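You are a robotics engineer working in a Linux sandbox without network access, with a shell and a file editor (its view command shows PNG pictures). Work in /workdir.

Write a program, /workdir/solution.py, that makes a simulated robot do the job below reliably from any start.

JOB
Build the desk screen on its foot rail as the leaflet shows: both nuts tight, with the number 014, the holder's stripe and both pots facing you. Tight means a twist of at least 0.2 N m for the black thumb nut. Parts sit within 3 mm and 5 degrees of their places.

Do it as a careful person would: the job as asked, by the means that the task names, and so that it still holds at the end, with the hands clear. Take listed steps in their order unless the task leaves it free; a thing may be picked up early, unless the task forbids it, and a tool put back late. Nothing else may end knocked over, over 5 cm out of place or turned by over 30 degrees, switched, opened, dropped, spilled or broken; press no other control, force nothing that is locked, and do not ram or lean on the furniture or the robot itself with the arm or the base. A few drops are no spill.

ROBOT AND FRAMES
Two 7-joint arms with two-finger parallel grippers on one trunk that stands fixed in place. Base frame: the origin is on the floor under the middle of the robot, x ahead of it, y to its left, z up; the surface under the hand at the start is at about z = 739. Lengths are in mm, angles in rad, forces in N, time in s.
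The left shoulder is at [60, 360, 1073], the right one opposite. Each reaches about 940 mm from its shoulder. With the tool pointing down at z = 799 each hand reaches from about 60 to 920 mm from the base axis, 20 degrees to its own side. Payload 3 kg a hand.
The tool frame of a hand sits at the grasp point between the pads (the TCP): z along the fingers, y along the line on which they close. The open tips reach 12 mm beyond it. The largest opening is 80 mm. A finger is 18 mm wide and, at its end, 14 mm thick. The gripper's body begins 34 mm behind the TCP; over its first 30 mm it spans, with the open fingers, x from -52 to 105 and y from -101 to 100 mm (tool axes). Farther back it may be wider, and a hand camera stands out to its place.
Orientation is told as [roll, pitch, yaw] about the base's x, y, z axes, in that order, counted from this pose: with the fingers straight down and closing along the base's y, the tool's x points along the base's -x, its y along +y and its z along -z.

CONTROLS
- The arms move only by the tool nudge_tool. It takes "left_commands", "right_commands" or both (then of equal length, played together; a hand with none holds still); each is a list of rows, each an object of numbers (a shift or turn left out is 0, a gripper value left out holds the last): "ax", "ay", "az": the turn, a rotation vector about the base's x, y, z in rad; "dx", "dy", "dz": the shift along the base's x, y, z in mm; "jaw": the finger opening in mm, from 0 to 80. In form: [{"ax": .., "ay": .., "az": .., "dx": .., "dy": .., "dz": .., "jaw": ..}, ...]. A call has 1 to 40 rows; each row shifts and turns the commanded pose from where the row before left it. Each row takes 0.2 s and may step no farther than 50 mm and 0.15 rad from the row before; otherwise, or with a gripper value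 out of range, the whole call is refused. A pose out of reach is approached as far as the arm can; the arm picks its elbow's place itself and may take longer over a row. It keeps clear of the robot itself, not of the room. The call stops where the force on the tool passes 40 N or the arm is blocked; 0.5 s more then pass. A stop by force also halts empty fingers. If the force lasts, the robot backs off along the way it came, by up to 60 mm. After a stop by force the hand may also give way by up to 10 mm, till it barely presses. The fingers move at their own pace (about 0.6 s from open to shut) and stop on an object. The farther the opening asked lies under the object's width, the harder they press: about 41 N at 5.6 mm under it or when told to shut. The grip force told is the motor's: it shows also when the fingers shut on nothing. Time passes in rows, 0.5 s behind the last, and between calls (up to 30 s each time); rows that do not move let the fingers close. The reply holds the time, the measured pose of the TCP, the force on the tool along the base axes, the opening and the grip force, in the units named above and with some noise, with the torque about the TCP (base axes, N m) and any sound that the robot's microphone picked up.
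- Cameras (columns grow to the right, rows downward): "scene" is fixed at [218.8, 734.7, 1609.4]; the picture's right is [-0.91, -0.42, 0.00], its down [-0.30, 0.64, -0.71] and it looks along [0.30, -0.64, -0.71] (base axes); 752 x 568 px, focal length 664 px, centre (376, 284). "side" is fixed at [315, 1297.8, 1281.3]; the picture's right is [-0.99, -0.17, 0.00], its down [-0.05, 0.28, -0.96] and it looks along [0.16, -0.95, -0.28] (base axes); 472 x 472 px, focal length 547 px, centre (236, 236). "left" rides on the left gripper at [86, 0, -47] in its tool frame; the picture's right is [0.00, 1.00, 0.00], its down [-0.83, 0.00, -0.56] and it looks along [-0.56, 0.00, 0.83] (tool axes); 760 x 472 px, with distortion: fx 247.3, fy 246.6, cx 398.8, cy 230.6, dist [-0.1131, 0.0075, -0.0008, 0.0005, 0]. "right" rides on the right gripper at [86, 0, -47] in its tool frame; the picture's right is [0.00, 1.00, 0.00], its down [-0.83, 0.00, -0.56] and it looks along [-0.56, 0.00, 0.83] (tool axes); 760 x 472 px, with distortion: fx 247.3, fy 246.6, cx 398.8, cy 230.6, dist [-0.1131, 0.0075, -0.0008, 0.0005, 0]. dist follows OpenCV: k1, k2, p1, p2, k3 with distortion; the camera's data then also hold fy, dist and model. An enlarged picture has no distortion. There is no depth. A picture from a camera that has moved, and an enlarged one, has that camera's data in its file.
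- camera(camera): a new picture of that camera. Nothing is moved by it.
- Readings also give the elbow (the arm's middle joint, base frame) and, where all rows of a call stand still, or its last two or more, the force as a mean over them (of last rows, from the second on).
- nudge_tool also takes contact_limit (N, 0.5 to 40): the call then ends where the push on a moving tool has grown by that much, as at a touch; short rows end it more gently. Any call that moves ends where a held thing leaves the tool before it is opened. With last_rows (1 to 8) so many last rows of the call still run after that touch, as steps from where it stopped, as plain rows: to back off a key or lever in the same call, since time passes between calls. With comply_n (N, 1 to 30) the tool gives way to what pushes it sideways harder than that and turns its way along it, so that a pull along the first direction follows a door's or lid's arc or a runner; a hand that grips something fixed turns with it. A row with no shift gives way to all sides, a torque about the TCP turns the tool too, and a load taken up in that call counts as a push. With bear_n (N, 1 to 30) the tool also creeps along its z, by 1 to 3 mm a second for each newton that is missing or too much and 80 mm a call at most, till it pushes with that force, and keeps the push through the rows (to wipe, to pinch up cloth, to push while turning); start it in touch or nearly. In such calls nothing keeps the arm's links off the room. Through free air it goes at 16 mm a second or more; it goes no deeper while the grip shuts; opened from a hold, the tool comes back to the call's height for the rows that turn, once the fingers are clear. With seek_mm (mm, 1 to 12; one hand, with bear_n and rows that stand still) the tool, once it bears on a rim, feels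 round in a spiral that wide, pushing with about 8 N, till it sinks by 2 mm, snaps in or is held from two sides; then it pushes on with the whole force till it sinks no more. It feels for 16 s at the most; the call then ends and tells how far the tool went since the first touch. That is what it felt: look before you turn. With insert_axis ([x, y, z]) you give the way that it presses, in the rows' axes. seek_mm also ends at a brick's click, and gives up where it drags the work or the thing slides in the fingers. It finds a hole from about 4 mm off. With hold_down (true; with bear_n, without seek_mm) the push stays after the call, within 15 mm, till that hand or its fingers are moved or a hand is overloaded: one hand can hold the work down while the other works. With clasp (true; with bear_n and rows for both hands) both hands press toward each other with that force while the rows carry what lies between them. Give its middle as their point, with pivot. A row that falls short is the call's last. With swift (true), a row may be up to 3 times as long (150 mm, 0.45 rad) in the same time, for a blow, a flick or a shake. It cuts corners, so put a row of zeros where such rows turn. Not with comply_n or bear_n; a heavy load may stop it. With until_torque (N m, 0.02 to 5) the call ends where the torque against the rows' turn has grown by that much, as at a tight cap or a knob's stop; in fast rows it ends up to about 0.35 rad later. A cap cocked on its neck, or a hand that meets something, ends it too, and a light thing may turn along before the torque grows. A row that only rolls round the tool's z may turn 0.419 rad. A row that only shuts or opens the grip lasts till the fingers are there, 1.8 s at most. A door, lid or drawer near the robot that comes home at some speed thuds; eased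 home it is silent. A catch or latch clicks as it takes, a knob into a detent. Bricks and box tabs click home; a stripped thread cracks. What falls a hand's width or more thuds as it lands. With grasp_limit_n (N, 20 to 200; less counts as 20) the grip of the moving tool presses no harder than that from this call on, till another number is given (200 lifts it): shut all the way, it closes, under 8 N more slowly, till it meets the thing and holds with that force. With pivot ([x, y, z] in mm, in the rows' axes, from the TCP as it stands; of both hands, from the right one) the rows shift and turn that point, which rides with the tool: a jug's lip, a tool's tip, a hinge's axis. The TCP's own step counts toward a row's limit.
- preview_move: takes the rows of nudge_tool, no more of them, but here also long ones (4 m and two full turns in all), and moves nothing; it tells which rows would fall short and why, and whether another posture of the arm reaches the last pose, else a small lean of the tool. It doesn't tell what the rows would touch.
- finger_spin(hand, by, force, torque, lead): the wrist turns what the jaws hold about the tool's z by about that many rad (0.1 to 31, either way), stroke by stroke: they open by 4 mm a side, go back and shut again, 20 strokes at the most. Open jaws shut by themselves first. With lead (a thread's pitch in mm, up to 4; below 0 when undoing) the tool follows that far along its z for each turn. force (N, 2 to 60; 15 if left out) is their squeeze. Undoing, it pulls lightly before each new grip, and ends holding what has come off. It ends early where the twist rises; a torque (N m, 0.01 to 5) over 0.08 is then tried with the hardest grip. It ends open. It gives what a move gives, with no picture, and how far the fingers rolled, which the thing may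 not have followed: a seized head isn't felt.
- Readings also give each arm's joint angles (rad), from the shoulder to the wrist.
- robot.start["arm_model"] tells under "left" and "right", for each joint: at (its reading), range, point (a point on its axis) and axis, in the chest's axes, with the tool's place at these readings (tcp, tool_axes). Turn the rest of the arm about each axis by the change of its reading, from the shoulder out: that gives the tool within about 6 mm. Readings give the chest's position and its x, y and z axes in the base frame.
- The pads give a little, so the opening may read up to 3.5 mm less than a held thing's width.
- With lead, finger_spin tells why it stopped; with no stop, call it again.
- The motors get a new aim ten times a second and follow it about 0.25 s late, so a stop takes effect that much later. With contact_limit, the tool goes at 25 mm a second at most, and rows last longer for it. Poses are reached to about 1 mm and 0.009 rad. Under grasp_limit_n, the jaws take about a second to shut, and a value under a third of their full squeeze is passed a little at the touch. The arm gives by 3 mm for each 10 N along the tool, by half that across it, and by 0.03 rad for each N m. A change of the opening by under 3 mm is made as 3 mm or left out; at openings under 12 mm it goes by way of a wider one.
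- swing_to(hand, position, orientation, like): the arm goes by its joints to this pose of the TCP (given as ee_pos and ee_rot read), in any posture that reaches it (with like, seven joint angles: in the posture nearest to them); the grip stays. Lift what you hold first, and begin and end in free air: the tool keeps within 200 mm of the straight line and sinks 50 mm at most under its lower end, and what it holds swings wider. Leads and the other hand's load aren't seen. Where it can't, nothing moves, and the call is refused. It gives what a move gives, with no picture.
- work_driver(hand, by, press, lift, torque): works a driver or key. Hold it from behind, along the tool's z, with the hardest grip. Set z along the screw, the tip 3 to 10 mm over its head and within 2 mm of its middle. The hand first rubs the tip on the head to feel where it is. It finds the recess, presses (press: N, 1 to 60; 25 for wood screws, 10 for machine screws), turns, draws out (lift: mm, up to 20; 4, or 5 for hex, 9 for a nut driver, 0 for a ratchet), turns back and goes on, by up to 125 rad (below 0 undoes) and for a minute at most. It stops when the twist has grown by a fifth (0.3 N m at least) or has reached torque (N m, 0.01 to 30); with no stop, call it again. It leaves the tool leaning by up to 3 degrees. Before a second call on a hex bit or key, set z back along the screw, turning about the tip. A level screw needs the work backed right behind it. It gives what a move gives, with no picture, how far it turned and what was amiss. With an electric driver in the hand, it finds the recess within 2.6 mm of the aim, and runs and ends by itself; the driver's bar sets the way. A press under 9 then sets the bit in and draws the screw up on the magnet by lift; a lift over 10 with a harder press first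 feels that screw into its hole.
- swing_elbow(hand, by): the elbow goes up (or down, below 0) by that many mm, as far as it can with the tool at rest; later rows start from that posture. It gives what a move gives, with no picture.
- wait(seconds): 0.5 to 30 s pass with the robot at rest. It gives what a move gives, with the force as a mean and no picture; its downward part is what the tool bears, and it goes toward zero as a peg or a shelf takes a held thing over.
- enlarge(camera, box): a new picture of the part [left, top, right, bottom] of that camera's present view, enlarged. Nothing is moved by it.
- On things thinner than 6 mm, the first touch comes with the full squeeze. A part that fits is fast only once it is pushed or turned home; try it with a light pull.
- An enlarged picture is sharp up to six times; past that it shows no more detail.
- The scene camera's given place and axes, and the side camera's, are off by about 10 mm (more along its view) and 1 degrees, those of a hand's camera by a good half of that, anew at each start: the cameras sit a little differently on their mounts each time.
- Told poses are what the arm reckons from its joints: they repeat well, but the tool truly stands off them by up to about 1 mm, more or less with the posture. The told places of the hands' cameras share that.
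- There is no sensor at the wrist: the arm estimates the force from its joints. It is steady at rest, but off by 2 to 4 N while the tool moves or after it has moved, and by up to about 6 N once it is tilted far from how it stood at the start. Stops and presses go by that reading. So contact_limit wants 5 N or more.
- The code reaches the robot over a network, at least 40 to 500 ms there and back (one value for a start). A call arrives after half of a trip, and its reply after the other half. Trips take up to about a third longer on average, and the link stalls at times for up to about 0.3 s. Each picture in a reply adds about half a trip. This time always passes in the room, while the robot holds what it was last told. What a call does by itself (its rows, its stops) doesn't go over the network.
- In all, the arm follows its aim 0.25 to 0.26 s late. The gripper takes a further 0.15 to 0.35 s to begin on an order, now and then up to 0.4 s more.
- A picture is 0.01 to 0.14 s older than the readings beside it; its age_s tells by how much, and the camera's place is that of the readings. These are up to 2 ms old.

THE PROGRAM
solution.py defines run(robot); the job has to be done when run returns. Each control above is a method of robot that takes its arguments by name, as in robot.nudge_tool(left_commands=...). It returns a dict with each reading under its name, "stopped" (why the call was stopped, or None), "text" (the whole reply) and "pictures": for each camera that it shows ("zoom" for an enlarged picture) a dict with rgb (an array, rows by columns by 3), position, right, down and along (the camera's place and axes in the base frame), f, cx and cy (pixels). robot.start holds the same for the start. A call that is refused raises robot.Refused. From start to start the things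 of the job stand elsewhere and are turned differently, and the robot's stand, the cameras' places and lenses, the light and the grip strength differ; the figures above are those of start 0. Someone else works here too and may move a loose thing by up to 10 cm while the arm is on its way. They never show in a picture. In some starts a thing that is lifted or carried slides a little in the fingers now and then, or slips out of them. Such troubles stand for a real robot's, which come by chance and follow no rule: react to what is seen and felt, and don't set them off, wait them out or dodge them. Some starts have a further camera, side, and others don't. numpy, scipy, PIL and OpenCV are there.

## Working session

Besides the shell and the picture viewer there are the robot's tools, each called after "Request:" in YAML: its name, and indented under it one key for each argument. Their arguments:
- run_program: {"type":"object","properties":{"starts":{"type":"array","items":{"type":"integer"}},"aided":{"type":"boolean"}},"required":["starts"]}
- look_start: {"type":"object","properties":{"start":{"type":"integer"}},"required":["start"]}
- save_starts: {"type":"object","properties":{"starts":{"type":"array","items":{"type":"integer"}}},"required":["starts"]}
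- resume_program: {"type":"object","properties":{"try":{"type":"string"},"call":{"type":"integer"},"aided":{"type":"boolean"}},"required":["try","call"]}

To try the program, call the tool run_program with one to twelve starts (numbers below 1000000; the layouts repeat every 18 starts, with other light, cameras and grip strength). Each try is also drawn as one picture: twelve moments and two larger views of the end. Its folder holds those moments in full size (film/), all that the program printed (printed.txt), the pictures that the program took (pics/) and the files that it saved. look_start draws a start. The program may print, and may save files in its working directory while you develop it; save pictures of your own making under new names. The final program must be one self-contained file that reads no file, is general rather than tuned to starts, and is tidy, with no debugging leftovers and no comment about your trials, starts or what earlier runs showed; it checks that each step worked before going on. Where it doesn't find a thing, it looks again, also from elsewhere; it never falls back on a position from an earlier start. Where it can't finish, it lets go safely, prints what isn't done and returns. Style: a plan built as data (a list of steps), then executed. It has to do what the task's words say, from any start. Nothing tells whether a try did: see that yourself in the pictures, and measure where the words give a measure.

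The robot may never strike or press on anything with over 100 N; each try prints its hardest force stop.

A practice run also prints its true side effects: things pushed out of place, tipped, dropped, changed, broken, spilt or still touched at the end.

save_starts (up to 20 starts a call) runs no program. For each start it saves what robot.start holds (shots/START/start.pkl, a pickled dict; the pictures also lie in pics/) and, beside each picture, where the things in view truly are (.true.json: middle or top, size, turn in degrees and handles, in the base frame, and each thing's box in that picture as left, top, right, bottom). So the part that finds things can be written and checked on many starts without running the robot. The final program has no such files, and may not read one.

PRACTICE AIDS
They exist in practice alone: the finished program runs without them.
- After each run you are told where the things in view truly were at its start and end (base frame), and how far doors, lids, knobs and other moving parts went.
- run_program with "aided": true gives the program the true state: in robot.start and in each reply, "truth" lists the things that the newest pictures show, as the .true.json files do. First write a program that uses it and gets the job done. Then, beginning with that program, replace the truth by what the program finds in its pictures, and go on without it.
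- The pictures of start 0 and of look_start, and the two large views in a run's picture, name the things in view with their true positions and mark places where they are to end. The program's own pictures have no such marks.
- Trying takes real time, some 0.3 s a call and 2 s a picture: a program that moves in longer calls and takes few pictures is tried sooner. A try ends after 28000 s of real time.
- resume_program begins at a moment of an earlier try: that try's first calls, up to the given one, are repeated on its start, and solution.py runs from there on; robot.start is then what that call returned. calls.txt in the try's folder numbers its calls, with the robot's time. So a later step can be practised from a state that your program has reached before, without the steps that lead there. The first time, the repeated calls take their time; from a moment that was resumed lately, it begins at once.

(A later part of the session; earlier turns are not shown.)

```bash
cd /workdir; grep -v "swing " runs/023_start9/log.txt | cut -c1-250; grep "swing " runs/023_start9/log.txt | awk '{print $(NF-2), $NF}' | tr '\n' ';'
```

```text
[   1 c1]    stop nudge_tool left None F [-1.1  1.2  0. ] M [ -40. -270. -180.] w 80.0 left joints allow a turn about the tool's z of: [3.84, -1.745] right joints allow a turn about the tool's z of: [1.92, -3.84]
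[   3 c2]    stop nudge_tool left None F [-0.6  1.  -0.7] M [ -60. -290.  -40.] w 80.0 left joints allow a turn about the tool's z of: [4.189, -1.396] right joints allow a turn about the tool's z of: [2.443, -4.363]
[   8 c9]    stop nudge_tool left None F [-1.4  2.1 -0.4] M [-190. -260.    0.] w 80.0 left joints allow a turn about the tool's z of: [4.887, -2.793] right joints allow a turn about the tool's z of: [2.793, -4.887]
[  10 c12]    stop nudge_tool left None F [-1.   1.3 -0.3] M [-140. -200.  -10.] w 80.0 left joints allow a turn about the tool's z of: [4.363, -2.443] right joints allow a turn about the tool's z of: [1.396, -4.189]
[  14 c15]    stop nudge_tool left None F [-1.6 -0.4  0.7] M [ 270. -400.    0.] w 80.0 left joints allow a turn about the tool's z of: [1.745, -3.84] right joints allow a turn about the tool's z of: [3.142, -2.793]
[  17 c18]    stop nudge_tool left None F [-1.1  0.2 -0.2] M [  50. -380. -120.] w 80.0 left joints allow a turn about the tool's z of: [2.269, -3.491] right joints allow a turn about the tool's z of: [3.491, -2.269]
[  19 c21]    stop nudge_tool left None F [-1.7 -0.9  1. ] M [ 240. -350.  -20.] w 80.0 left joints allow a turn about the tool's z of: [2.618, -3.142] right joints allow a turn about the tool's z of: [3.84, -1.745]
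[  23 c24]    stop nudge_tool left None F [-1.9  0.7 -0.4] M [ -90. -270.   50.] w 80.0 left joints allow a turn about the tool's z of: [4.712, -3.142] right joints allow a turn about the tool's z of: [3.142, -4.712]
[  23 c24] survey o000 size 0.988 table 746.2 [True, True] tol:63[483 166] pol:60[573   2] nut:67[444 -82] nut:63[ 654 -269] cup:50[725 116] cay:40[ 863 -283] pal:49[539 494] pal:56[515 560] pot:68[ 564 -303] pot:60[ 685 -196] hor:43[423  45] ti4:39[
[  23 c24] MOVE left post real 41 cpu 24
[  51 c27]    stop nudge_tool right None F [-0.3 -0.3  1.4] M [100.  10. -10.] w 80.0 right joints allow a turn about the tool's z of: [2.793, -4.538]
[  53 c29]    stop nudge_tool right None F [ 1.2  1.3 -0.4] M [-150.  180. -150.] w 80.0 right joints allow a turn about the tool's z of: [2.618, -4.538]
[  61 c33]    stop nudge_tool right None F [-1.2  0.5  2. ] M [-150. -250.  -50.] w 80.0 right joints allow a turn about the tool's z of: [5.236, -0.873]
[  61 c34]   study post merit 0.62 [   1.3    2.9    0.     0.    -0.  -118.2] low -0.0 o001
[  61 c34] CARRY left post: post from [ 567. -304.  856.] left w23.7 tilt 22>23 at [ -1.   0. 214.] cost 4.4 SEAT
[  69 c38]    stop nudge_tool right None F [ 1.5 -0.2 -0.3] M [ 60.  90. -80.] w 80.0 right joints allow a turn about the tool's z of: [3.142, -4.712]
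[  70 c39]    stop nudge_tool left None F [-0.9  0.3  0.2] M [ 110. -300. -160.] w 48.1 left joints allow a turn about the tool's z of: [4.712, -3.142]
[  77 c43]    stop nudge_tool left None F [-1.5  0.5  1.7] M [  30. -260.  100.] w 48.1 left joints allow a turn about the tool's z of: [2.967, -3.142]
[  77 c44]    search merit 0.70 n 812 [ -0.1  -3.3  -0.9  -1.4  -1.7 111.2] sd [0.4 0.1 0.2 0.9 2.8 3.4]
[  79 c45]    stop nudge_tool left None F [-1.5  0.2  2.3] M [ 160. -130.   20.] w 48.1 left joints allow a turn about the tool's z of: [3.142, -3.142]
[  81 c46]    stop nudge_tool left None F [-1.  -0.4  2. ] M [ 120. -310. -140.] w 48.1 left joints allow a turn about the tool's z of: [3.142, -3.142]
[  83 c47]    stop nudge_tool left None F [-1.1 -0.2  2.2] M [ 110. -330. -150.] w 23.8 left joints allow a turn about the tool's z of: [3.142, -3.142]
[  85 c48]    stop nudge_tool left None F [-1.9  1.  -0.3] M [-140. -360. -150.] w 23.8 left joints allow a turn about the tool's z of: [3.142, -2.967]
[  85 c48]   picked w 23.8 F [-1.9  1.  -0.3] o002
[  86 c49]    stop nudge_tool left None F [-2.1  0.3  0.2] M [ 180. -360. -110.] w 23.8 left joints allow a turn about the tool's z of: [3.142, -2.967]
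[  92 c53]    stop nudge_tool left None F [-1.2  1.1 -0.4] M [ -20. -230.  -90.] w 23.8 left joints allow a turn about the tool's z of: [1.745, -3.84]
[  98 c57]    stop nudge_tool right None F [1.  0.4 0.2] M [  10.  200. -170.] w 80.0 right joints allow a turn about the tool's z of: [2.793, -3.84]
[ 102 c61]    stop nudge_tool right None F [-1.3  1.4  1.4] M [-170.   20. -120.] w 80.0 right joints allow a turn about the tool's z of: [3.665, -2.443]
[ 102 c63]    search merit 0.70 n 1758 [ -0.6   0.4  -0.7   3.3   3.8 -11.1] sd [0.1 0.  0.1 0.6 1.8 1.7]
[ 102 c63]   sight off 1.8 shifts [-0.2 -0.9 -0.2] [-0.3 -1.1  0.6] [0.1 0.2 1.3] o003
[ 104 c64]    stop nudge_tool left None F [-2.5  0.6 -1. ] M [ -60. -210.  -10.] w 23.8 left joints allow a turn about the tool's z of: [1.745, -3.84]
[ 104 c64]    bring True [-0.5 -0.7  0.4 -4.5  2.2  0.8] F [-2.5  0.6 -1. ] M [ -60. -210.  -10.]
[ 113 c69]    stop nudge_tool right None F [ 0.4  0.6 -0.5] M [ -40.   90. -140.] w 80.0 right joints allow a turn about the tool's z of: [3.142, -4.712]
[ 114 c70]    stop nudge_tool left None F [-2.2  0.8  0. ] M [  80. -350. -100.] w 23.8 left joints allow a turn about the tool's z of: [1.745, -3.84]
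[ 114 c70]    bring True [ 0.8 -1.2  0.1 -4.5  0.2  0.8] F [-2.2  0.8  0. ] M [  80. -350. -100.]
[ 116 c71]    stop nudge_tool left None F [-2.7  1.1  0.5] M [ -30. -120.  -10.] w 23.8 left joints allow a turn about the tool's z of: [1.745, -3.84]
[ 116 c71]    bring True [ 0.5  1.   0.4  4.8 -3.7  1.7] F [-2.7  1.1  0.5] M [ -30. -120.  -10.]
[ 118 c72]    stop nudge_tool left None F [-1.4  1.6  0.5] M [-120. -440.    0.] w 23.8 left joints allow a turn about the tool's z of: [1.745, -3.84]
[ 118 c72]    bring True [-0.4  0.4 -0.4  2.9  3.3  0.9] F [-1.4  1.6  0.5] M [-120. -440.    0.]
[ 120 c73]    stop nudge_tool left None F [-2.9  0.7  9.9] M [ 160. -280.    0.] w 23.8 left joints allow a turn about the tool's z of: [1.745, -3.84]
[ 120 c73]    bring True [-0.7  0.5  4.2  0.1  0.2 -1.3] F [-2.9  0.7  9.9] M [ 160. -280.    0.]
[ 120 c73]   slide_in True [-0.7  0.5  1.2  0.1  0.2 -1.3]
[ 122 c74]    stop nudge_tool left None F [-1.7  1.1  1.1] M [ 160. -370.  -20.] w 47.8 left joints allow a turn about the tool's z of: [1.745, -3.84]
[ 123 c75]    stop nudge_tool left None F [-1.9  0.1 -1.3] M [ -20. -340. -100.] w 47.8 left joints allow a turn about the tool's z of: [1.745, -3.84]
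[ 123 c75] MOVE right post real 110 cpu 30
[ 124 c76]    stop nudge_tool left None F [-1.9  0.4 -1.3] M [-140. -310. -120.] w 47.8 left joints allow a turn about the tool's z of: [1.745, -3.84]
[ 126 c77]    stop nudge_tool left None F [-1.8  0.2 -1.1] M [-140. -280.  -90.] w 79.8 left joints allow a turn about the tool's z of: [1.745, -3.84]
[ 131 c80]    stop nudge_tool left None F [-0.6  1.2 -0.3] M [ 100. -200. -130.] w 79.8 left joints allow a turn about the tool's z of: [4.712, -3.142]
[ 136 c83]    stop nudge_tool right None F [1.6 1.3 0. ] M [-150.  280.  -60.] w 80.0 right joints allow a turn about the tool's z of: [3.665, -3.142]
[ 137 c85]    stop nudge_tool right None F [1.1 1.9 1.4] M [-230.  230. -140.] w 80.0 right joints allow a turn about the tool's z of: [3.491, -2.443]
[ 139 c87]    stop nudge_tool right None F [ 0.3 -1.4  0.7] M [100.  90. -50.] w 80.0 right joints allow a turn about the tool's z of: [4.363, -2.094]
[ 139 c88]   study post merit 0.63 [  0.    0.5   0.   -0.    0.  -12.8] low -0.0 o004
[ 139 c88] CARRY right post: post from [ 685. -196.  856.] right w23.7 tilt 0>0 at [ -0.   0. 214.] cost 3.4 SEAT
[ 141 c89]    stop nudge_tool right None F [ 0.5 -1.5 -0.1] M [ 190.  100. -160.] w 80.0 right joints allow a turn about the tool's z of: [3.84, -1.92]
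[ 142 c90]    stop nudge_tool right None F [ 0.  -0.8 -0.8] M [  80.   40. -190.] w 48.1 right joints allow a turn about the tool's z of: [3.84, -1.92]
[ 147 c92]    stop nudge_tool right None F [0.6 0.9 0.1] M [-210.   80.   60.] w 48.1 right joints allow a turn about the tool's z of: [1.396, -4.887]
[ 147 c93]    search merit 0.72 n 419 [-0.1 -0.7 -0.  -0.8 -0.  -2. ] sd [0.3 0.1 0.3 1.  2.7 5.3]
[ 148 c94]    stop nudge_tool right None F [ 0.8 -0.4  2.1] M [140.  80. -20.] w 48.1 right joints allow a turn about the tool's z of: [1.396, -4.887]
[ 150 c95]    stop nudge_tool right None F [-0.8  0.9  1. ] M [ 20. -50.  50.] w 48.1 right joints allow a turn about the tool's z of: [1.571, -4.887]
[ 151 c96]    stop nudge_tool right None F [-0.8  0.9  1.1] M [ 20. -70.  60.] w 23.8 right joints allow a turn about the tool's z of: [1.571, -4.887]
[ 153 c97]    stop nudge_tool right None F [-0.2  0.6 -1.4] M [  20.   10. -150.] w 23.8 right joints allow a turn about the tool's z of: [1.396, -4.887]
[ 153 c97]   picked w 23.8 F [-0.2  0.6 -1.4] o005
[ 154 c98]    stop nudge_tool right None F [ 0.   0.3 -2.1] M [  60.   90. -120.] w 23.8 right joints allow a turn about the tool's z of: [1.396, -4.887]
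[ 158 c100]    stop nudge_tool right None F [-1.2  0.2 -1.6] M [   0. -120.  -70.] w 23.8 right joints allow a turn about the tool's z of: [3.491, -2.618]
[ 163 c103]    stop nudge_tool left None F [-1.1  1.1  0.5] M [ 110. -140. -190.] w 79.8 left joints allow a turn about the tool's z of: [4.014, -3.142]
[ 170 c107]    stop nudge_tool left None F [-1.   0.9  0.8] M [-120. -220. -190.] w 79.8 left joints allow a turn about the tool's z of: [2.094, -4.189]
[ 170 c109]    search merit 0.75 n 1886 [ -0.6   0.7  -0.1   2.8  -2.8 -10.3] sd [0.1 0.  0.1 0.5 1.3 1.7]
[ 170 c109]   sight off 1.1 shifts [-0.2  0.4  0.6] [0.  0.5 0.6] [-0.2 -0.2  0.6] o006
[ 172 c110]    stop nudge_tool right None F [ 0.3  1.1 -0.6] M [-170.  170.    0.] w 23.8 right joints allow a turn about the tool's z of: [3.491, -2.618]
[ 172 c110]    bring True [-0.  -0.   0.3 -1.7  0.3 -5.6] F [ 0.3  1.1 -0.6] M [-170.  170.    0.]
[ 179 c114]    stop nudge_tool left None F [-0.8  0.1 -0.4] M [  40. -130.  -50.] w 79.8 left joints allow a turn about the tool's z of: [4.712, -3.142]
[ 180 c115]    stop nudge_tool right None F [ 0.2  0.3 -0.2] M [-70. 110.  30.] w 23.8 right joints allow a turn about the tool's z of: [3.491, -2.618]
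[ 180 c115]    bring True [-0.7  0.3 -1.   3.2  3.4  2.4] F [ 0.2  0.3 -0.2] M [-70. 110.  30.]
[ 182 c116]    stop nudge_tool right None F [-1.4 -0.3  0.9] M [-40. 210. 150.] w 23.8 right joints allow a turn about the tool's z of: [3.491, -2.618]
[ 182 c116]    bring True [-0.7  0.3  1.   3.2  3.4  2.4] F [-1.4 -0.3  0.9] M [-40. 210. 150.]
[ 184 c117]    stop nudge_tool right None F [ 0.  -0.3  0.3] M [ 20. -30. 160.] w 23.8 right joints allow a turn about the tool's z of: [3.665, -2.618]
[ 184 c117]    bring True [-0.2 -0.5 -0.1 -3.7  0.3  2.4] F [ 0.  -0.3  0.3] M [ 20. -30. 160.]
[ 185 c118]    stop nudge_tool right None F [-1.1 -0.7  5.7] M [ 30.  50. -40.] w 23.8 right joints allow a turn about the tool's z of: [3.665, -2.618]
[ 185 c118]    bring True [ 0.2  0.6  4.   0.3 -2.7 -6.6] F [-1.1 -0.7  5.7] M [ 30.  50. -40.]
[ 185 c118]   slide_in True [ 0.2  0.6  1.   0.3 -2.7 -6.6]
[ 187 c119]    stop nudge_tool right None F [-0.4 -0.5 -0.1] M [  10.  -50. -120.] w 47.8 right joints allow a turn about the tool's z of: [3.665, -2.618]
[ 189 c120]    stop nudge_tool right None F [-0.8  0.   0.1] M [  60.  -30. -320.] w 47.8 right joints allow a turn about the tool's z of: [3.491, -2.618]
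[ 189 c120] MOVE lower panel real 161 cpu 34
[ 190 c121]    stop nudge_tool right None F [-0.7  0.1  0.1] M [  60.  -30. -320.] w 79.8 right joints allow a turn about the tool's z of: [3.491, -2.618]
[ 197 c125]    stop nudge_tool right None F [0.8 0.4 1. ] M [-40. 160. -40.] w 79.8 right joints allow a turn about the tool's z of: [3.142, -4.712]
[ 203 c128]    stop nudge_tool left None F [-1.5  0.8  0.5] M [ -60. -270.  -40.] w 79.8 left joints allow a turn about the tool's z of: [1.571, -4.363]
[ 209 c132]    stop nudge_tool left None F [-0.6  1.8  0. ] M [ -60. -260.  -60.] w 79.8 left joints allow a turn about the tool's z of: [4.538, -1.222]
[ 209 c133]   study panel merit 0.47 [  46.9    6.1    7.7 -125.1   -1.3    2.6] low 7.4 o007
[ 209 c133] CARRY lower panel: panel from [473. 538. 801.] left w12.0 tilt 7>0 at [-0.  0. 79.] cost 3.4 SEAT
[ 211 c134]    stop nudge_tool left None F [-0.9  1.6 -1.1] M [-150. -240. -100.] w 79.8 left joints allow a turn about the tool's z of: [4.363, -1.222]
[ 213 c135]    stop nudge_tool left None F [-1.1  1.4 -1. ] M [-130. -260. -120.] w 36.2 left joints allow a turn about the tool's z of: [4.363, -1.222]
[ 216 c137]    stop nudge_tool left None F [-1.6  0.4  0.5] M [ 100. -280.   20.] w 36.2 left joints allow a turn about the tool's z of: [3.84, -1.745]
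[ 216 c138]    search merit 0.44 n 225 [-1.2 -0.1  0.1 -0.   1.3 -2.2] sd [2.3 0.2 0.4 3.  2.6 1. ]
[ 217 c139]    stop nudge_tool left None F [-0.5  0.8  0.8] M [ -30. -280.  -30.] w 36.2 left joints allow a turn about the tool's z of: [3.84, -1.92]
[ 219 c140]    stop nudge_tool left None F [-0.8 -0.2  0.9] M [  10. -260.  -50.] w 36.2 left joints allow a turn about the tool's z of: [4.363, -2.793]
[ 220 c141]    stop nudge_tool left None F [-0.5  1.4  1.5] M [-140. -360.   30.] w 12.2 left joints allow a turn about the tool's z of: [4.363, -2.793]
[ 222 c142]    stop nudge_tool left None F [-0.5  0.8 -2.7] M [  10.   80. -140.] w 11.9 left joints allow a turn about the tool's z of: [3.84, -1.92]
[ 222 c142]   picked w 11.9 F [-0.5  0.8 -2.7] o008
[ 224 c143]    stop nudge_tool left None F [-1.  -0.2 -1.7] M [  30. -270.  -10.] w 11.9 left joints allow a turn about the tool's z of: [3.84, -2.094]
[ 228 c146]    stop nudge_tool left None F [-2.5  0.5 -0.7] M [ -10. -420.   30.] w 11.9 left joints allow a turn about the tool's z of: [2.618, -3.142]
[ 232 c149]    stop nudge_tool right None F [ 1.4  0.9 -1. ] M [-40. 250. -80.] w 79.8 right joints allow a turn about the tool's z of: [1.92, -3.84]
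[ 234 c151]    stop nudge_tool right None F [ 1.1  0.3 -0.7] M [  50.  130. -150.] w 79.8 right joints allow a turn about the tool's z of: [1.745, -3.84]
[ 239 c154]    stop nudge_tool right None F [-0.8  0.3 -0.2] M [-230.  -10.  -60.] w 79.8 right joints allow a turn about the tool's z of: [4.363, -1.745]
[ 239 c156]    search merit 0.68 n 360 [-2.6 -0.4  0.1 -1.3  3.9 -1.4] sd [0.3 0.1 0.1 3.4 1.  1.5]
[ 239 c156]   sight off 3.0 shifts [ 1.8 -0.1 -0.8] [ 0.6 -0.8 -0.1] [-0.  0.  0.] o009
[ 241 c157]    stop nudge_tool left None F [-0.7 -0.5  0. ] M [ -10. -220.  -50.] w 11.9 left joints allow a turn about the tool's z of: [2.618, -3.142]
[ 241 c157]    bring True [-0.7  0.   0.9 -2.2  6.2  2.7] F [-0.7 -0.5  0. ] M [ -10. -220.  -50.]
[ 247 c161]    stop nudge_tool right None F [-0.1  0.  -0.5] M [60. 10. 10.] w 79.8 right joints allow a turn about the tool's z of: [3.142, -4.712]
[ 248 c162]    stop nudge_tool left None F [-1.5  1.5  1.3] M [-280. -290. -120.] w 11.9 left joints allow a turn about the tool's z of: [2.618, -3.142]
[ 248 c162]    bring True [-0.3 -0.2  0.2 -3.1  2.2  0.6] F [-1.5  1.5  1.3] M [-280. -290. -120.]
[ 250 c163]    stop nudge_tool left None F [-0.7  2.3  2.2] M [-340. -420.   80.] w 11.9 left joints allow a turn about the tool's z of: [2.618, -3.142]
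[ 250 c163]    bring True [ 0.4  0.3 -0.6  1.9  0.2 -4.3] F [-0.7  2.3  2.2] M [-340. -420.   80.]
[ 255 c164]    stop nudge_tool left stopped in row 19 (left hand): the force on the tool changed by as much as was asked; the  F [-0.5  1.6 -0.2] M [-260. -280. -100.] w 11.9 left joints allow a turn about the tool's z of: [2.618, -3.316]
[ 255 c164]    bring False [ -7.2  -2.9 126.4  -6.8  81.2 -10.1] F [-0.5  1.6 -0.2] M [-260. -280. -100.]
[ 257 c165]    stop nudge_tool left stopped in row 9 (left hand): the force on the tool changed by as much as was asked; the c F [-0.8  1.3 -0.9] M [-100.  -40.    0.] w 11.9 left joints allow a turn about the tool's z of: [3.142, -3.316]
[ 257 c165]    bring False [ -9.5  -4.5 126.5 -13.3 119.3 -14.6] F [-0.8  1.3 -0.9] M [-100.  -40.    0.]
[ 257 c165]   slide_in False [ -9.5  -4.5 123.5 -13.3 119.3 -14.6]
[ 261 c166]    stop nudge_tool left None F [-0.1  0.  -1. ] M [ -30. -120. -110.] w 11.9 left joints allow a turn about the tool's z of: [2.443, -3.142]
[ 266 c169]    stop nudge_tool right None F [1.4 1.3 0.8] M [-150.  240.  -30.] w 79.8 right joints allow a turn about the tool's z of: [1.745, -3.84]
[ 268 c171]    stop nudge_tool right None F [1.8 1.6 1. ] M [-160.  270. -280.] w 79.8 right joints allow a turn about the tool's z of: [1.745, -3.84]
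[ 273 c174]    stop nudge_tool right None F [-0.2  2.5  1.2] M [-350.    0. -110.] w 79.8 right joints allow a turn about the tool's z of: [4.189, -1.745]
[ 273 c176]    search merit 0.42 n 483 [  2.5   0.2  -4.3  -0.7 100.  -11.6] sd [0.5 0.1 0.1 3.2 1.3 1.2]
[ 273 c176]   sight off 24.8 shifts [ 1.1 -0.1 -0.9] [ 0.7 -0.3  0.3] [0. 0. 0.] o010
[ 276 c177]    stop nudge_tool left None F [-2.1  0.9 -1.2] M [-170. -340. -340.] w 11.9 left joints allow a turn about the tool's z of: [2.618, -2.967]
[ 276 c177]    bring True [-0.6 -0.4  0.2 -3.3  6.5 -7.8] F [-2.1  0.9 -1.2] M [-170. -340. -340.]
[ 278 c178]    stop nudge_tool right None F [ 0.  -0.2  1. ] M [ -40.    0. -140.] w 79.8 right joints allow a turn about the tool's z of: [4.189, -1.571]
[ 284 c181]    stop nudge_tool right None F [ 0.7  1.  -0.3] M [-130.   70.  -20.] w 79.8 right joints allow a turn about the tool's z of: [1.92, -3.84]
[ 290 c185]    stop nudge_tool right None F [ 0.6 -8.   2. ] M [-290. -120. -520.] w 78.6 right joints allow a turn about the tool's z of: [4.363, -1.745]
[ 290 c187]    search merit 0.29 n 327 [-3.5 -0.1  1.3  0.2 82.6  0.6] sd [0.6 0.2 0.2 4.4 1.6 2.2]
[ 290 c187]   sight off 18.7 shifts [ 0.4 -0.5 -0.3] [ 0.6 -0.4 -0.2] [-0.  0.  0.] o011
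[ 292 c188]    stop nudge_tool left None F [-2.6 11.6  3.2] M [-670. -590.  730.] w 17.7 left joints allow a turn about the tool's z of: [2.618, -2.967]
[ 292 c188] PRINT lower panel: the panel isn't between the fingers as it should be
[ 293 c189]    stop nudge_tool left None F [-0.3  1.  -0.7] M [-100.  -80.   30.] w 41.8 left joints allow a turn about the tool's z of: [2.618, -2.967] heard: thud
[ 294 c190]    stop nudge_tool left None F [-0.5  1.3 -0.9] M [  20. -210.  -70.] w 41.8 left joints allow a turn about the tool's z of: [2.618, -2.967]
[ 296 c191]    stop nudge_tool left None F [-1.   1.2 -0.9] M [  90. -270.  -90.] w 79.8 left joints allow a turn about the tool's z of: [2.618, -2.967]
[ 300 c194]    stop nudge_tool left None F [-1.   0.2 -0.9] M [  50. -180.  -20.] w 79.8 left joints allow a turn about the tool's z of: [4.712, -3.142]
[ 307 c198]    stop nudge_tool right None F [-0.1  0.2  0.1] M [ -80.   10. -140.] w 79.8 right joints allow a turn about the tool's z of: [3.142, -4.712]
[ 309 c199]    stop nudge_tool left None F [-1.4  1.4 -0.2] M [ -70. -220.  -30.] w 79.8 left joints allow a turn about the tool's z of: [4.363, -2.443] right joints allow a turn about the tool's z of: [3.316, -4.538]
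[ 312 c202]    stop nudge_tool left None F [-0.4  1.9 -0.4] M [-130.  -50.   20.] w 79.8 left joints allow a turn about the tool's z of: [4.887, -2.967] right joints allow a turn about the tool's z of: [2.793, -5.061]
[ 314 c205]    stop nudge_tool left None F [-2.   0.4 -0.5] M [  50. -340.  -10.] w 79.8 left joints allow a turn about the tool's z of: [4.363, -3.491] right joints allow a turn about the tool's z of: [2.094, -4.363]
[ 318 c208]    stop nudge_tool left None F [-1.   0.1 -0.7] M [  70. -190.  -50.] w 79.8 left joints allow a turn about the tool's z of: [1.745, -3.84] right joints allow a turn about the tool's z of: [2.967, -3.142]
[ 320 c211]    stop nudge_tool left None F [-0.7  0.7 -0.6] M [-110.   10. -100.] w 79.8 left joints allow a turn about the tool's z of: [2.094, -3.491] right joints allow a turn about the tool's z of: [3.316, -2.269]
[ 323 c214]    stop nudge_tool left None F [-1.1  0.9 -0.8] M [  50. -350.  -70.] w 79.8 left joints allow a turn about the tool's z of: [2.618, -2.967] right joints allow a turn about the tool's z of: [3.84, -1.745]
[ 328 c217]    stop nudge_tool left None F [-1.3 -0.1 -0.4] M [ 160. -160. -180.] w 79.8 left joints allow a turn about the tool's z of: [4.712, -3.142] right joints allow a turn about the tool's z of: [3.142, -4.712]
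[ 328 c217] survey o012 size 0.988 table 746.2 [True, True] tol:63[483 166] pol:60[573   2] nut:67[444 -82] nut:63[ 654 -269] cup!11 cay:40[ 863 -283] pal:49[539 494] pal:54[683 128] hor:43[423  45] ti4:39[345 350] ti0:40[370 291] ti1:39[393 236] pod
[ 328 c217] MOVE lower panel real 277 cpu 46
[ 338 c220]    stop nudge_tool left None F [-2.1  0.6  0. ] M [ -20. -280.   40.] w 79.8 left joints allow a turn about the tool's z of: [4.887, -2.443]
[ 339 c222]    stop nudge_tool left None F [-1.2  0.3 -0.8] M [  70. -250.   40.] w 79.8 left joints allow a turn about the tool's z of: [4.887, -2.269]
[ 346 c226]    stop nudge_tool left None F [-0.8  0.7  0.9] M [-160. -130.   20.] w 79.8 left joints allow a turn about the tool's z of: [1.745, -4.538]
[ 346 c227]   study panel merit 0.49 [-0.1 -0.3 -0.4 -7.3  1.3  0.3] low -0.1 o013
[ 346 c227] CARRY lower panel: panel from [683. 128. 805.] left w12.0 tilt 11>0 at [-44.   0.  79.] cost 4.4 SEAT
[ 348 c228]    stop nudge_tool left None F [-0.8  0.7  0.8] M [-170. -120.   10.] w 36.0 left joints allow a turn about the tool's z of: [1.745, -4.538]
[ 352 c230]    stop nudge_tool left None F [-1.5  0.9 -0.3] M [  10. -340.  -30.] w 36.0 left joints allow a turn about the tool's z of: [3.316, -3.142]
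[ 352 c231]    search merit 0.65 n 218 [-0.   0.5 -0.6 -0.1  0.9  2. ] sd [2.8 0.2 0.4 3.  2.9 0.8]
[ 353 c232]    stop nudge_tool left None F [-1.6  0.3 -0.4] M [ -70. -190.   30.] w 36.0 left joints allow a turn about the tool's z of: [3.316, -3.142]
[ 355 c233]    stop nudge_tool left None F [-1.8  0.6  1.5] M [-200. -260.    0.] w 36.0 left joints allow a turn about the tool's z of: [3.316, -3.316]
[ 356 c234]    stop nudge_tool left None F [-1.8  0.7  1.5] M [-210. -280.  -10.] w 11.9 left joints allow a turn about the tool's z of: [3.316, -3.316]
[ 358 c235]    stop nudge_tool left None F [-1.7  0.3 -2. ] M [  40. -110. -190.] w 11.9 left joints allow a turn about the tool's z of: [3.316, -3.142]
[ 358 c235]   picked w 11.9 F [-1.7  0.3 -2. ] o014
[ 360 c236]    stop nudge_tool left None F [-0.6  0.7 -1.7] M [  70. -190.  -40.] w 11.9 left joints allow a turn about the tool's z of: [2.967, -2.967]
[ 362 c238]    stop nudge_tool left None F [-1.4  0.6 -1.3] M [  10. -160.  -30.] w 11.9 left joints allow a turn about the tool's z of: [2.443, -3.142]
[ 368 c242]    stop nudge_tool right None F [0.4 1.1 1. ] M [ -90.  240. -260.] w 79.8 right joints allow a turn about the tool's z of: [1.92, -3.84]
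[ 369 c244]    stop nudge_tool right None F [0.7 1.  0.3] M [ -10.  170. -150.] w 79.8 right joints allow a turn about the tool's z of: [1.745, -3.84]
[ 375 c247]    stop nudge_tool right None F [0.9 0.7 2.3] M [-220.  -20. -100.] w 79.8 right joints allow a turn about the tool's z of: [4.363, -1.745]
[ 375 c249]    search merit 0.82 n 387 [-0.2 -0.1  0.1 -1.  -4.6  0.3] sd [0.2 0.1 0.1 3.4 0.9 1.2]
[ 375 c249]   sight off 1.1 shifts [ 2.   0.1 -1.2] [ 0.6 -0.5 -0.2] [-0.  0.  0.] o015
[ 376 c250]    stop nudge_tool left None F [-1.   0.6 -1.1] M [ 190. -220.    0.] w 11.9 left joints allow a turn about the tool's z of: [2.443, -3.142]
[ 376 c250]    bring True [ 0.5  0.6  0.   2.6 -2.5 -0.4] F [-1.   0.6 -1.1] M [ 190. -220.    0.]
[ 384 c254]    stop nudge_tool right None F [-0.6  1.5  1. ] M [-180.   70.  -90.] w 79.8 right joints allow a turn about the tool's z of: [3.142, -4.712]
[ 385 c255]    stop nudge_tool left None F [-0.9  0.7 -0.8] M [   0. -100.  130.] w 11.9 left joints allow a turn about the tool's z of: [2.443, -3.142]
[ 385 c255]    bring True [-0.4 -0.2 -0.3 -1.4  4.5 -0.4] F [-0.9  0.7 -0.8] M [   0. -100.  130.]
[ 387 c256]    stop nudge_tool left None F [ 0.3  0.8 -0.9] M [ 40.  20. 100.] w 11.9 left joints allow a turn about the tool's z of: [2.443, -3.142]
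[ 387 c256]    bring True [-0.4  0.1  0.3  1.6 -0.5 -0.4] F [ 0.3  0.8 -0.9] M [ 40.  20. 100.]
[ 395 c257]    stop nudge_tool left None F [-1.1  0.7 -0.2] M [ 110. -150.  -80.] w 11.9 left joints allow a turn about the tool's z of: [3.142, -3.84]
[ 396 c258]    stop nudge_tool left None F [-1.   0.9 -0.3] M [  70. -190.  -40.] w 11.9 left joints allow a turn about the tool's z of: [3.142, -3.84]
[ 396 c258]    bring True [-0.5 -0.1 -0.1  1.6 -0.5 -0.4] F [-1.   0.9 -0.3] M [  70. -190.  -40.]
[ 398 c259]    stop nudge_tool left None F [-2.   2.1  4. ] M [-420. -200. -160.] w 11.9 left joints allow a turn about the tool's z of: [3.142, -3.84]
[ 398 c259]    bring True [ 1.   0.6  3.3  0.6 -4.5 -0.4] F [-2.   2.1  4. ] M [-420. -200. -160.]
[ 398 c259]   slide_in True [ 1.   0.6  0.3  0.6 -4.5 -0.4]
[ 400 c260]    stop nudge_tool left None F [-0.6  1.1  0.1] M [ -40. -240. -110.] w 36.0 left joints allow a turn about the tool's z of: [3.142, -3.84]
[ 401 c261]    stop nudge_tool left None F [-0.2  1.4 -2.2] M [-100. -100. -130.] w 36.0 left joints allow a turn about the tool's z of: [3.142, -3.84]
[ 401 c261] PRINT Not done: pocket rail, upper panel, top rail, left nut, right nut, holder, tile 0, tile 1, tile 4, caddy, cup
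[ 402 c262]    stop nudge_tool left None F [-1.   1.3 -0.9] M [-200. -200.   20.] w 36.0 left joints allow a turn about the tool's z of: [2.618, -3.316]
[ 404 c263]    stop nudge_tool left None F [-1.3  1.2 -0.1] M [-120. -150.  -40.] w 79.5 left joints allow a turn about the tool's z of: [2.618, -3.316]
[ 408 c266]    stop nudge_tool left None F [-0.7  0.3 -0.2] M [  80. -370. -110.] w 79.5 left joints allow a turn about the tool's z of: [4.712, -3.142]
[ 408 c266] END real 335 cpu 48
25.3 0.00;1.5 0.01;2.9 0.01;2.1 0.07;2.1 0.01;2.9 0.03;2.2 0.01;2.0 0.01;2.2 0.01;1.5 0.01;1.5 0.01;2.1 0.02;2.1 0.02;1.6 0.15;1.6 0.01;1.5 0.02;1.6 0.00;1.7 0.03;1.5 0.01;1.4 0.02;2.2 0.01;1.5 0.00;2.2 0.01;2.2 0.03;2.1 0.01;2.0 0.02;1.9 0.00;1.3 0.01;3.9 0.03;3.3 0.01;2.3 0.00;1.6 0.03;2.2 0.03;2.5 0.05;1.7 0.01;2.4 0.07;1.8 0.01;1.4 0.02;1.4 0.00;2.1 0.01;2.3 0.03;2.3 0.01;2.9 0.06;2.8 0.04;1.6 0.04;1.7 0.00;1.5 0.13;1.7 0.01;1.5 0.01;2.2 0.01;2.3 0.05;1.8 0.01;1.8 0.00;1.8 0.01;2.3 0.02;1.5 0.15;2.2 0.07;2.3 0.04;2.2 0.04;2.4 0.01;2.5 0.04;2.4 0.04;1.5 0.01;1.6 0.01;1.7 0.01;1.7 0.00;2.4 0.01;7.3 0.02;1.6 0.02;2.1 0.02;2.0 0.02;2.1 0.04;2.7 0.01;1.4 0.06;1.6 0.01;1.6 0.02;1.6 0.01;2.3 0.02;2.3 0.05;2.5 0.01;1.7 0.02;1.7 0.01;1.5 0.01;2.4 0.02;
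```

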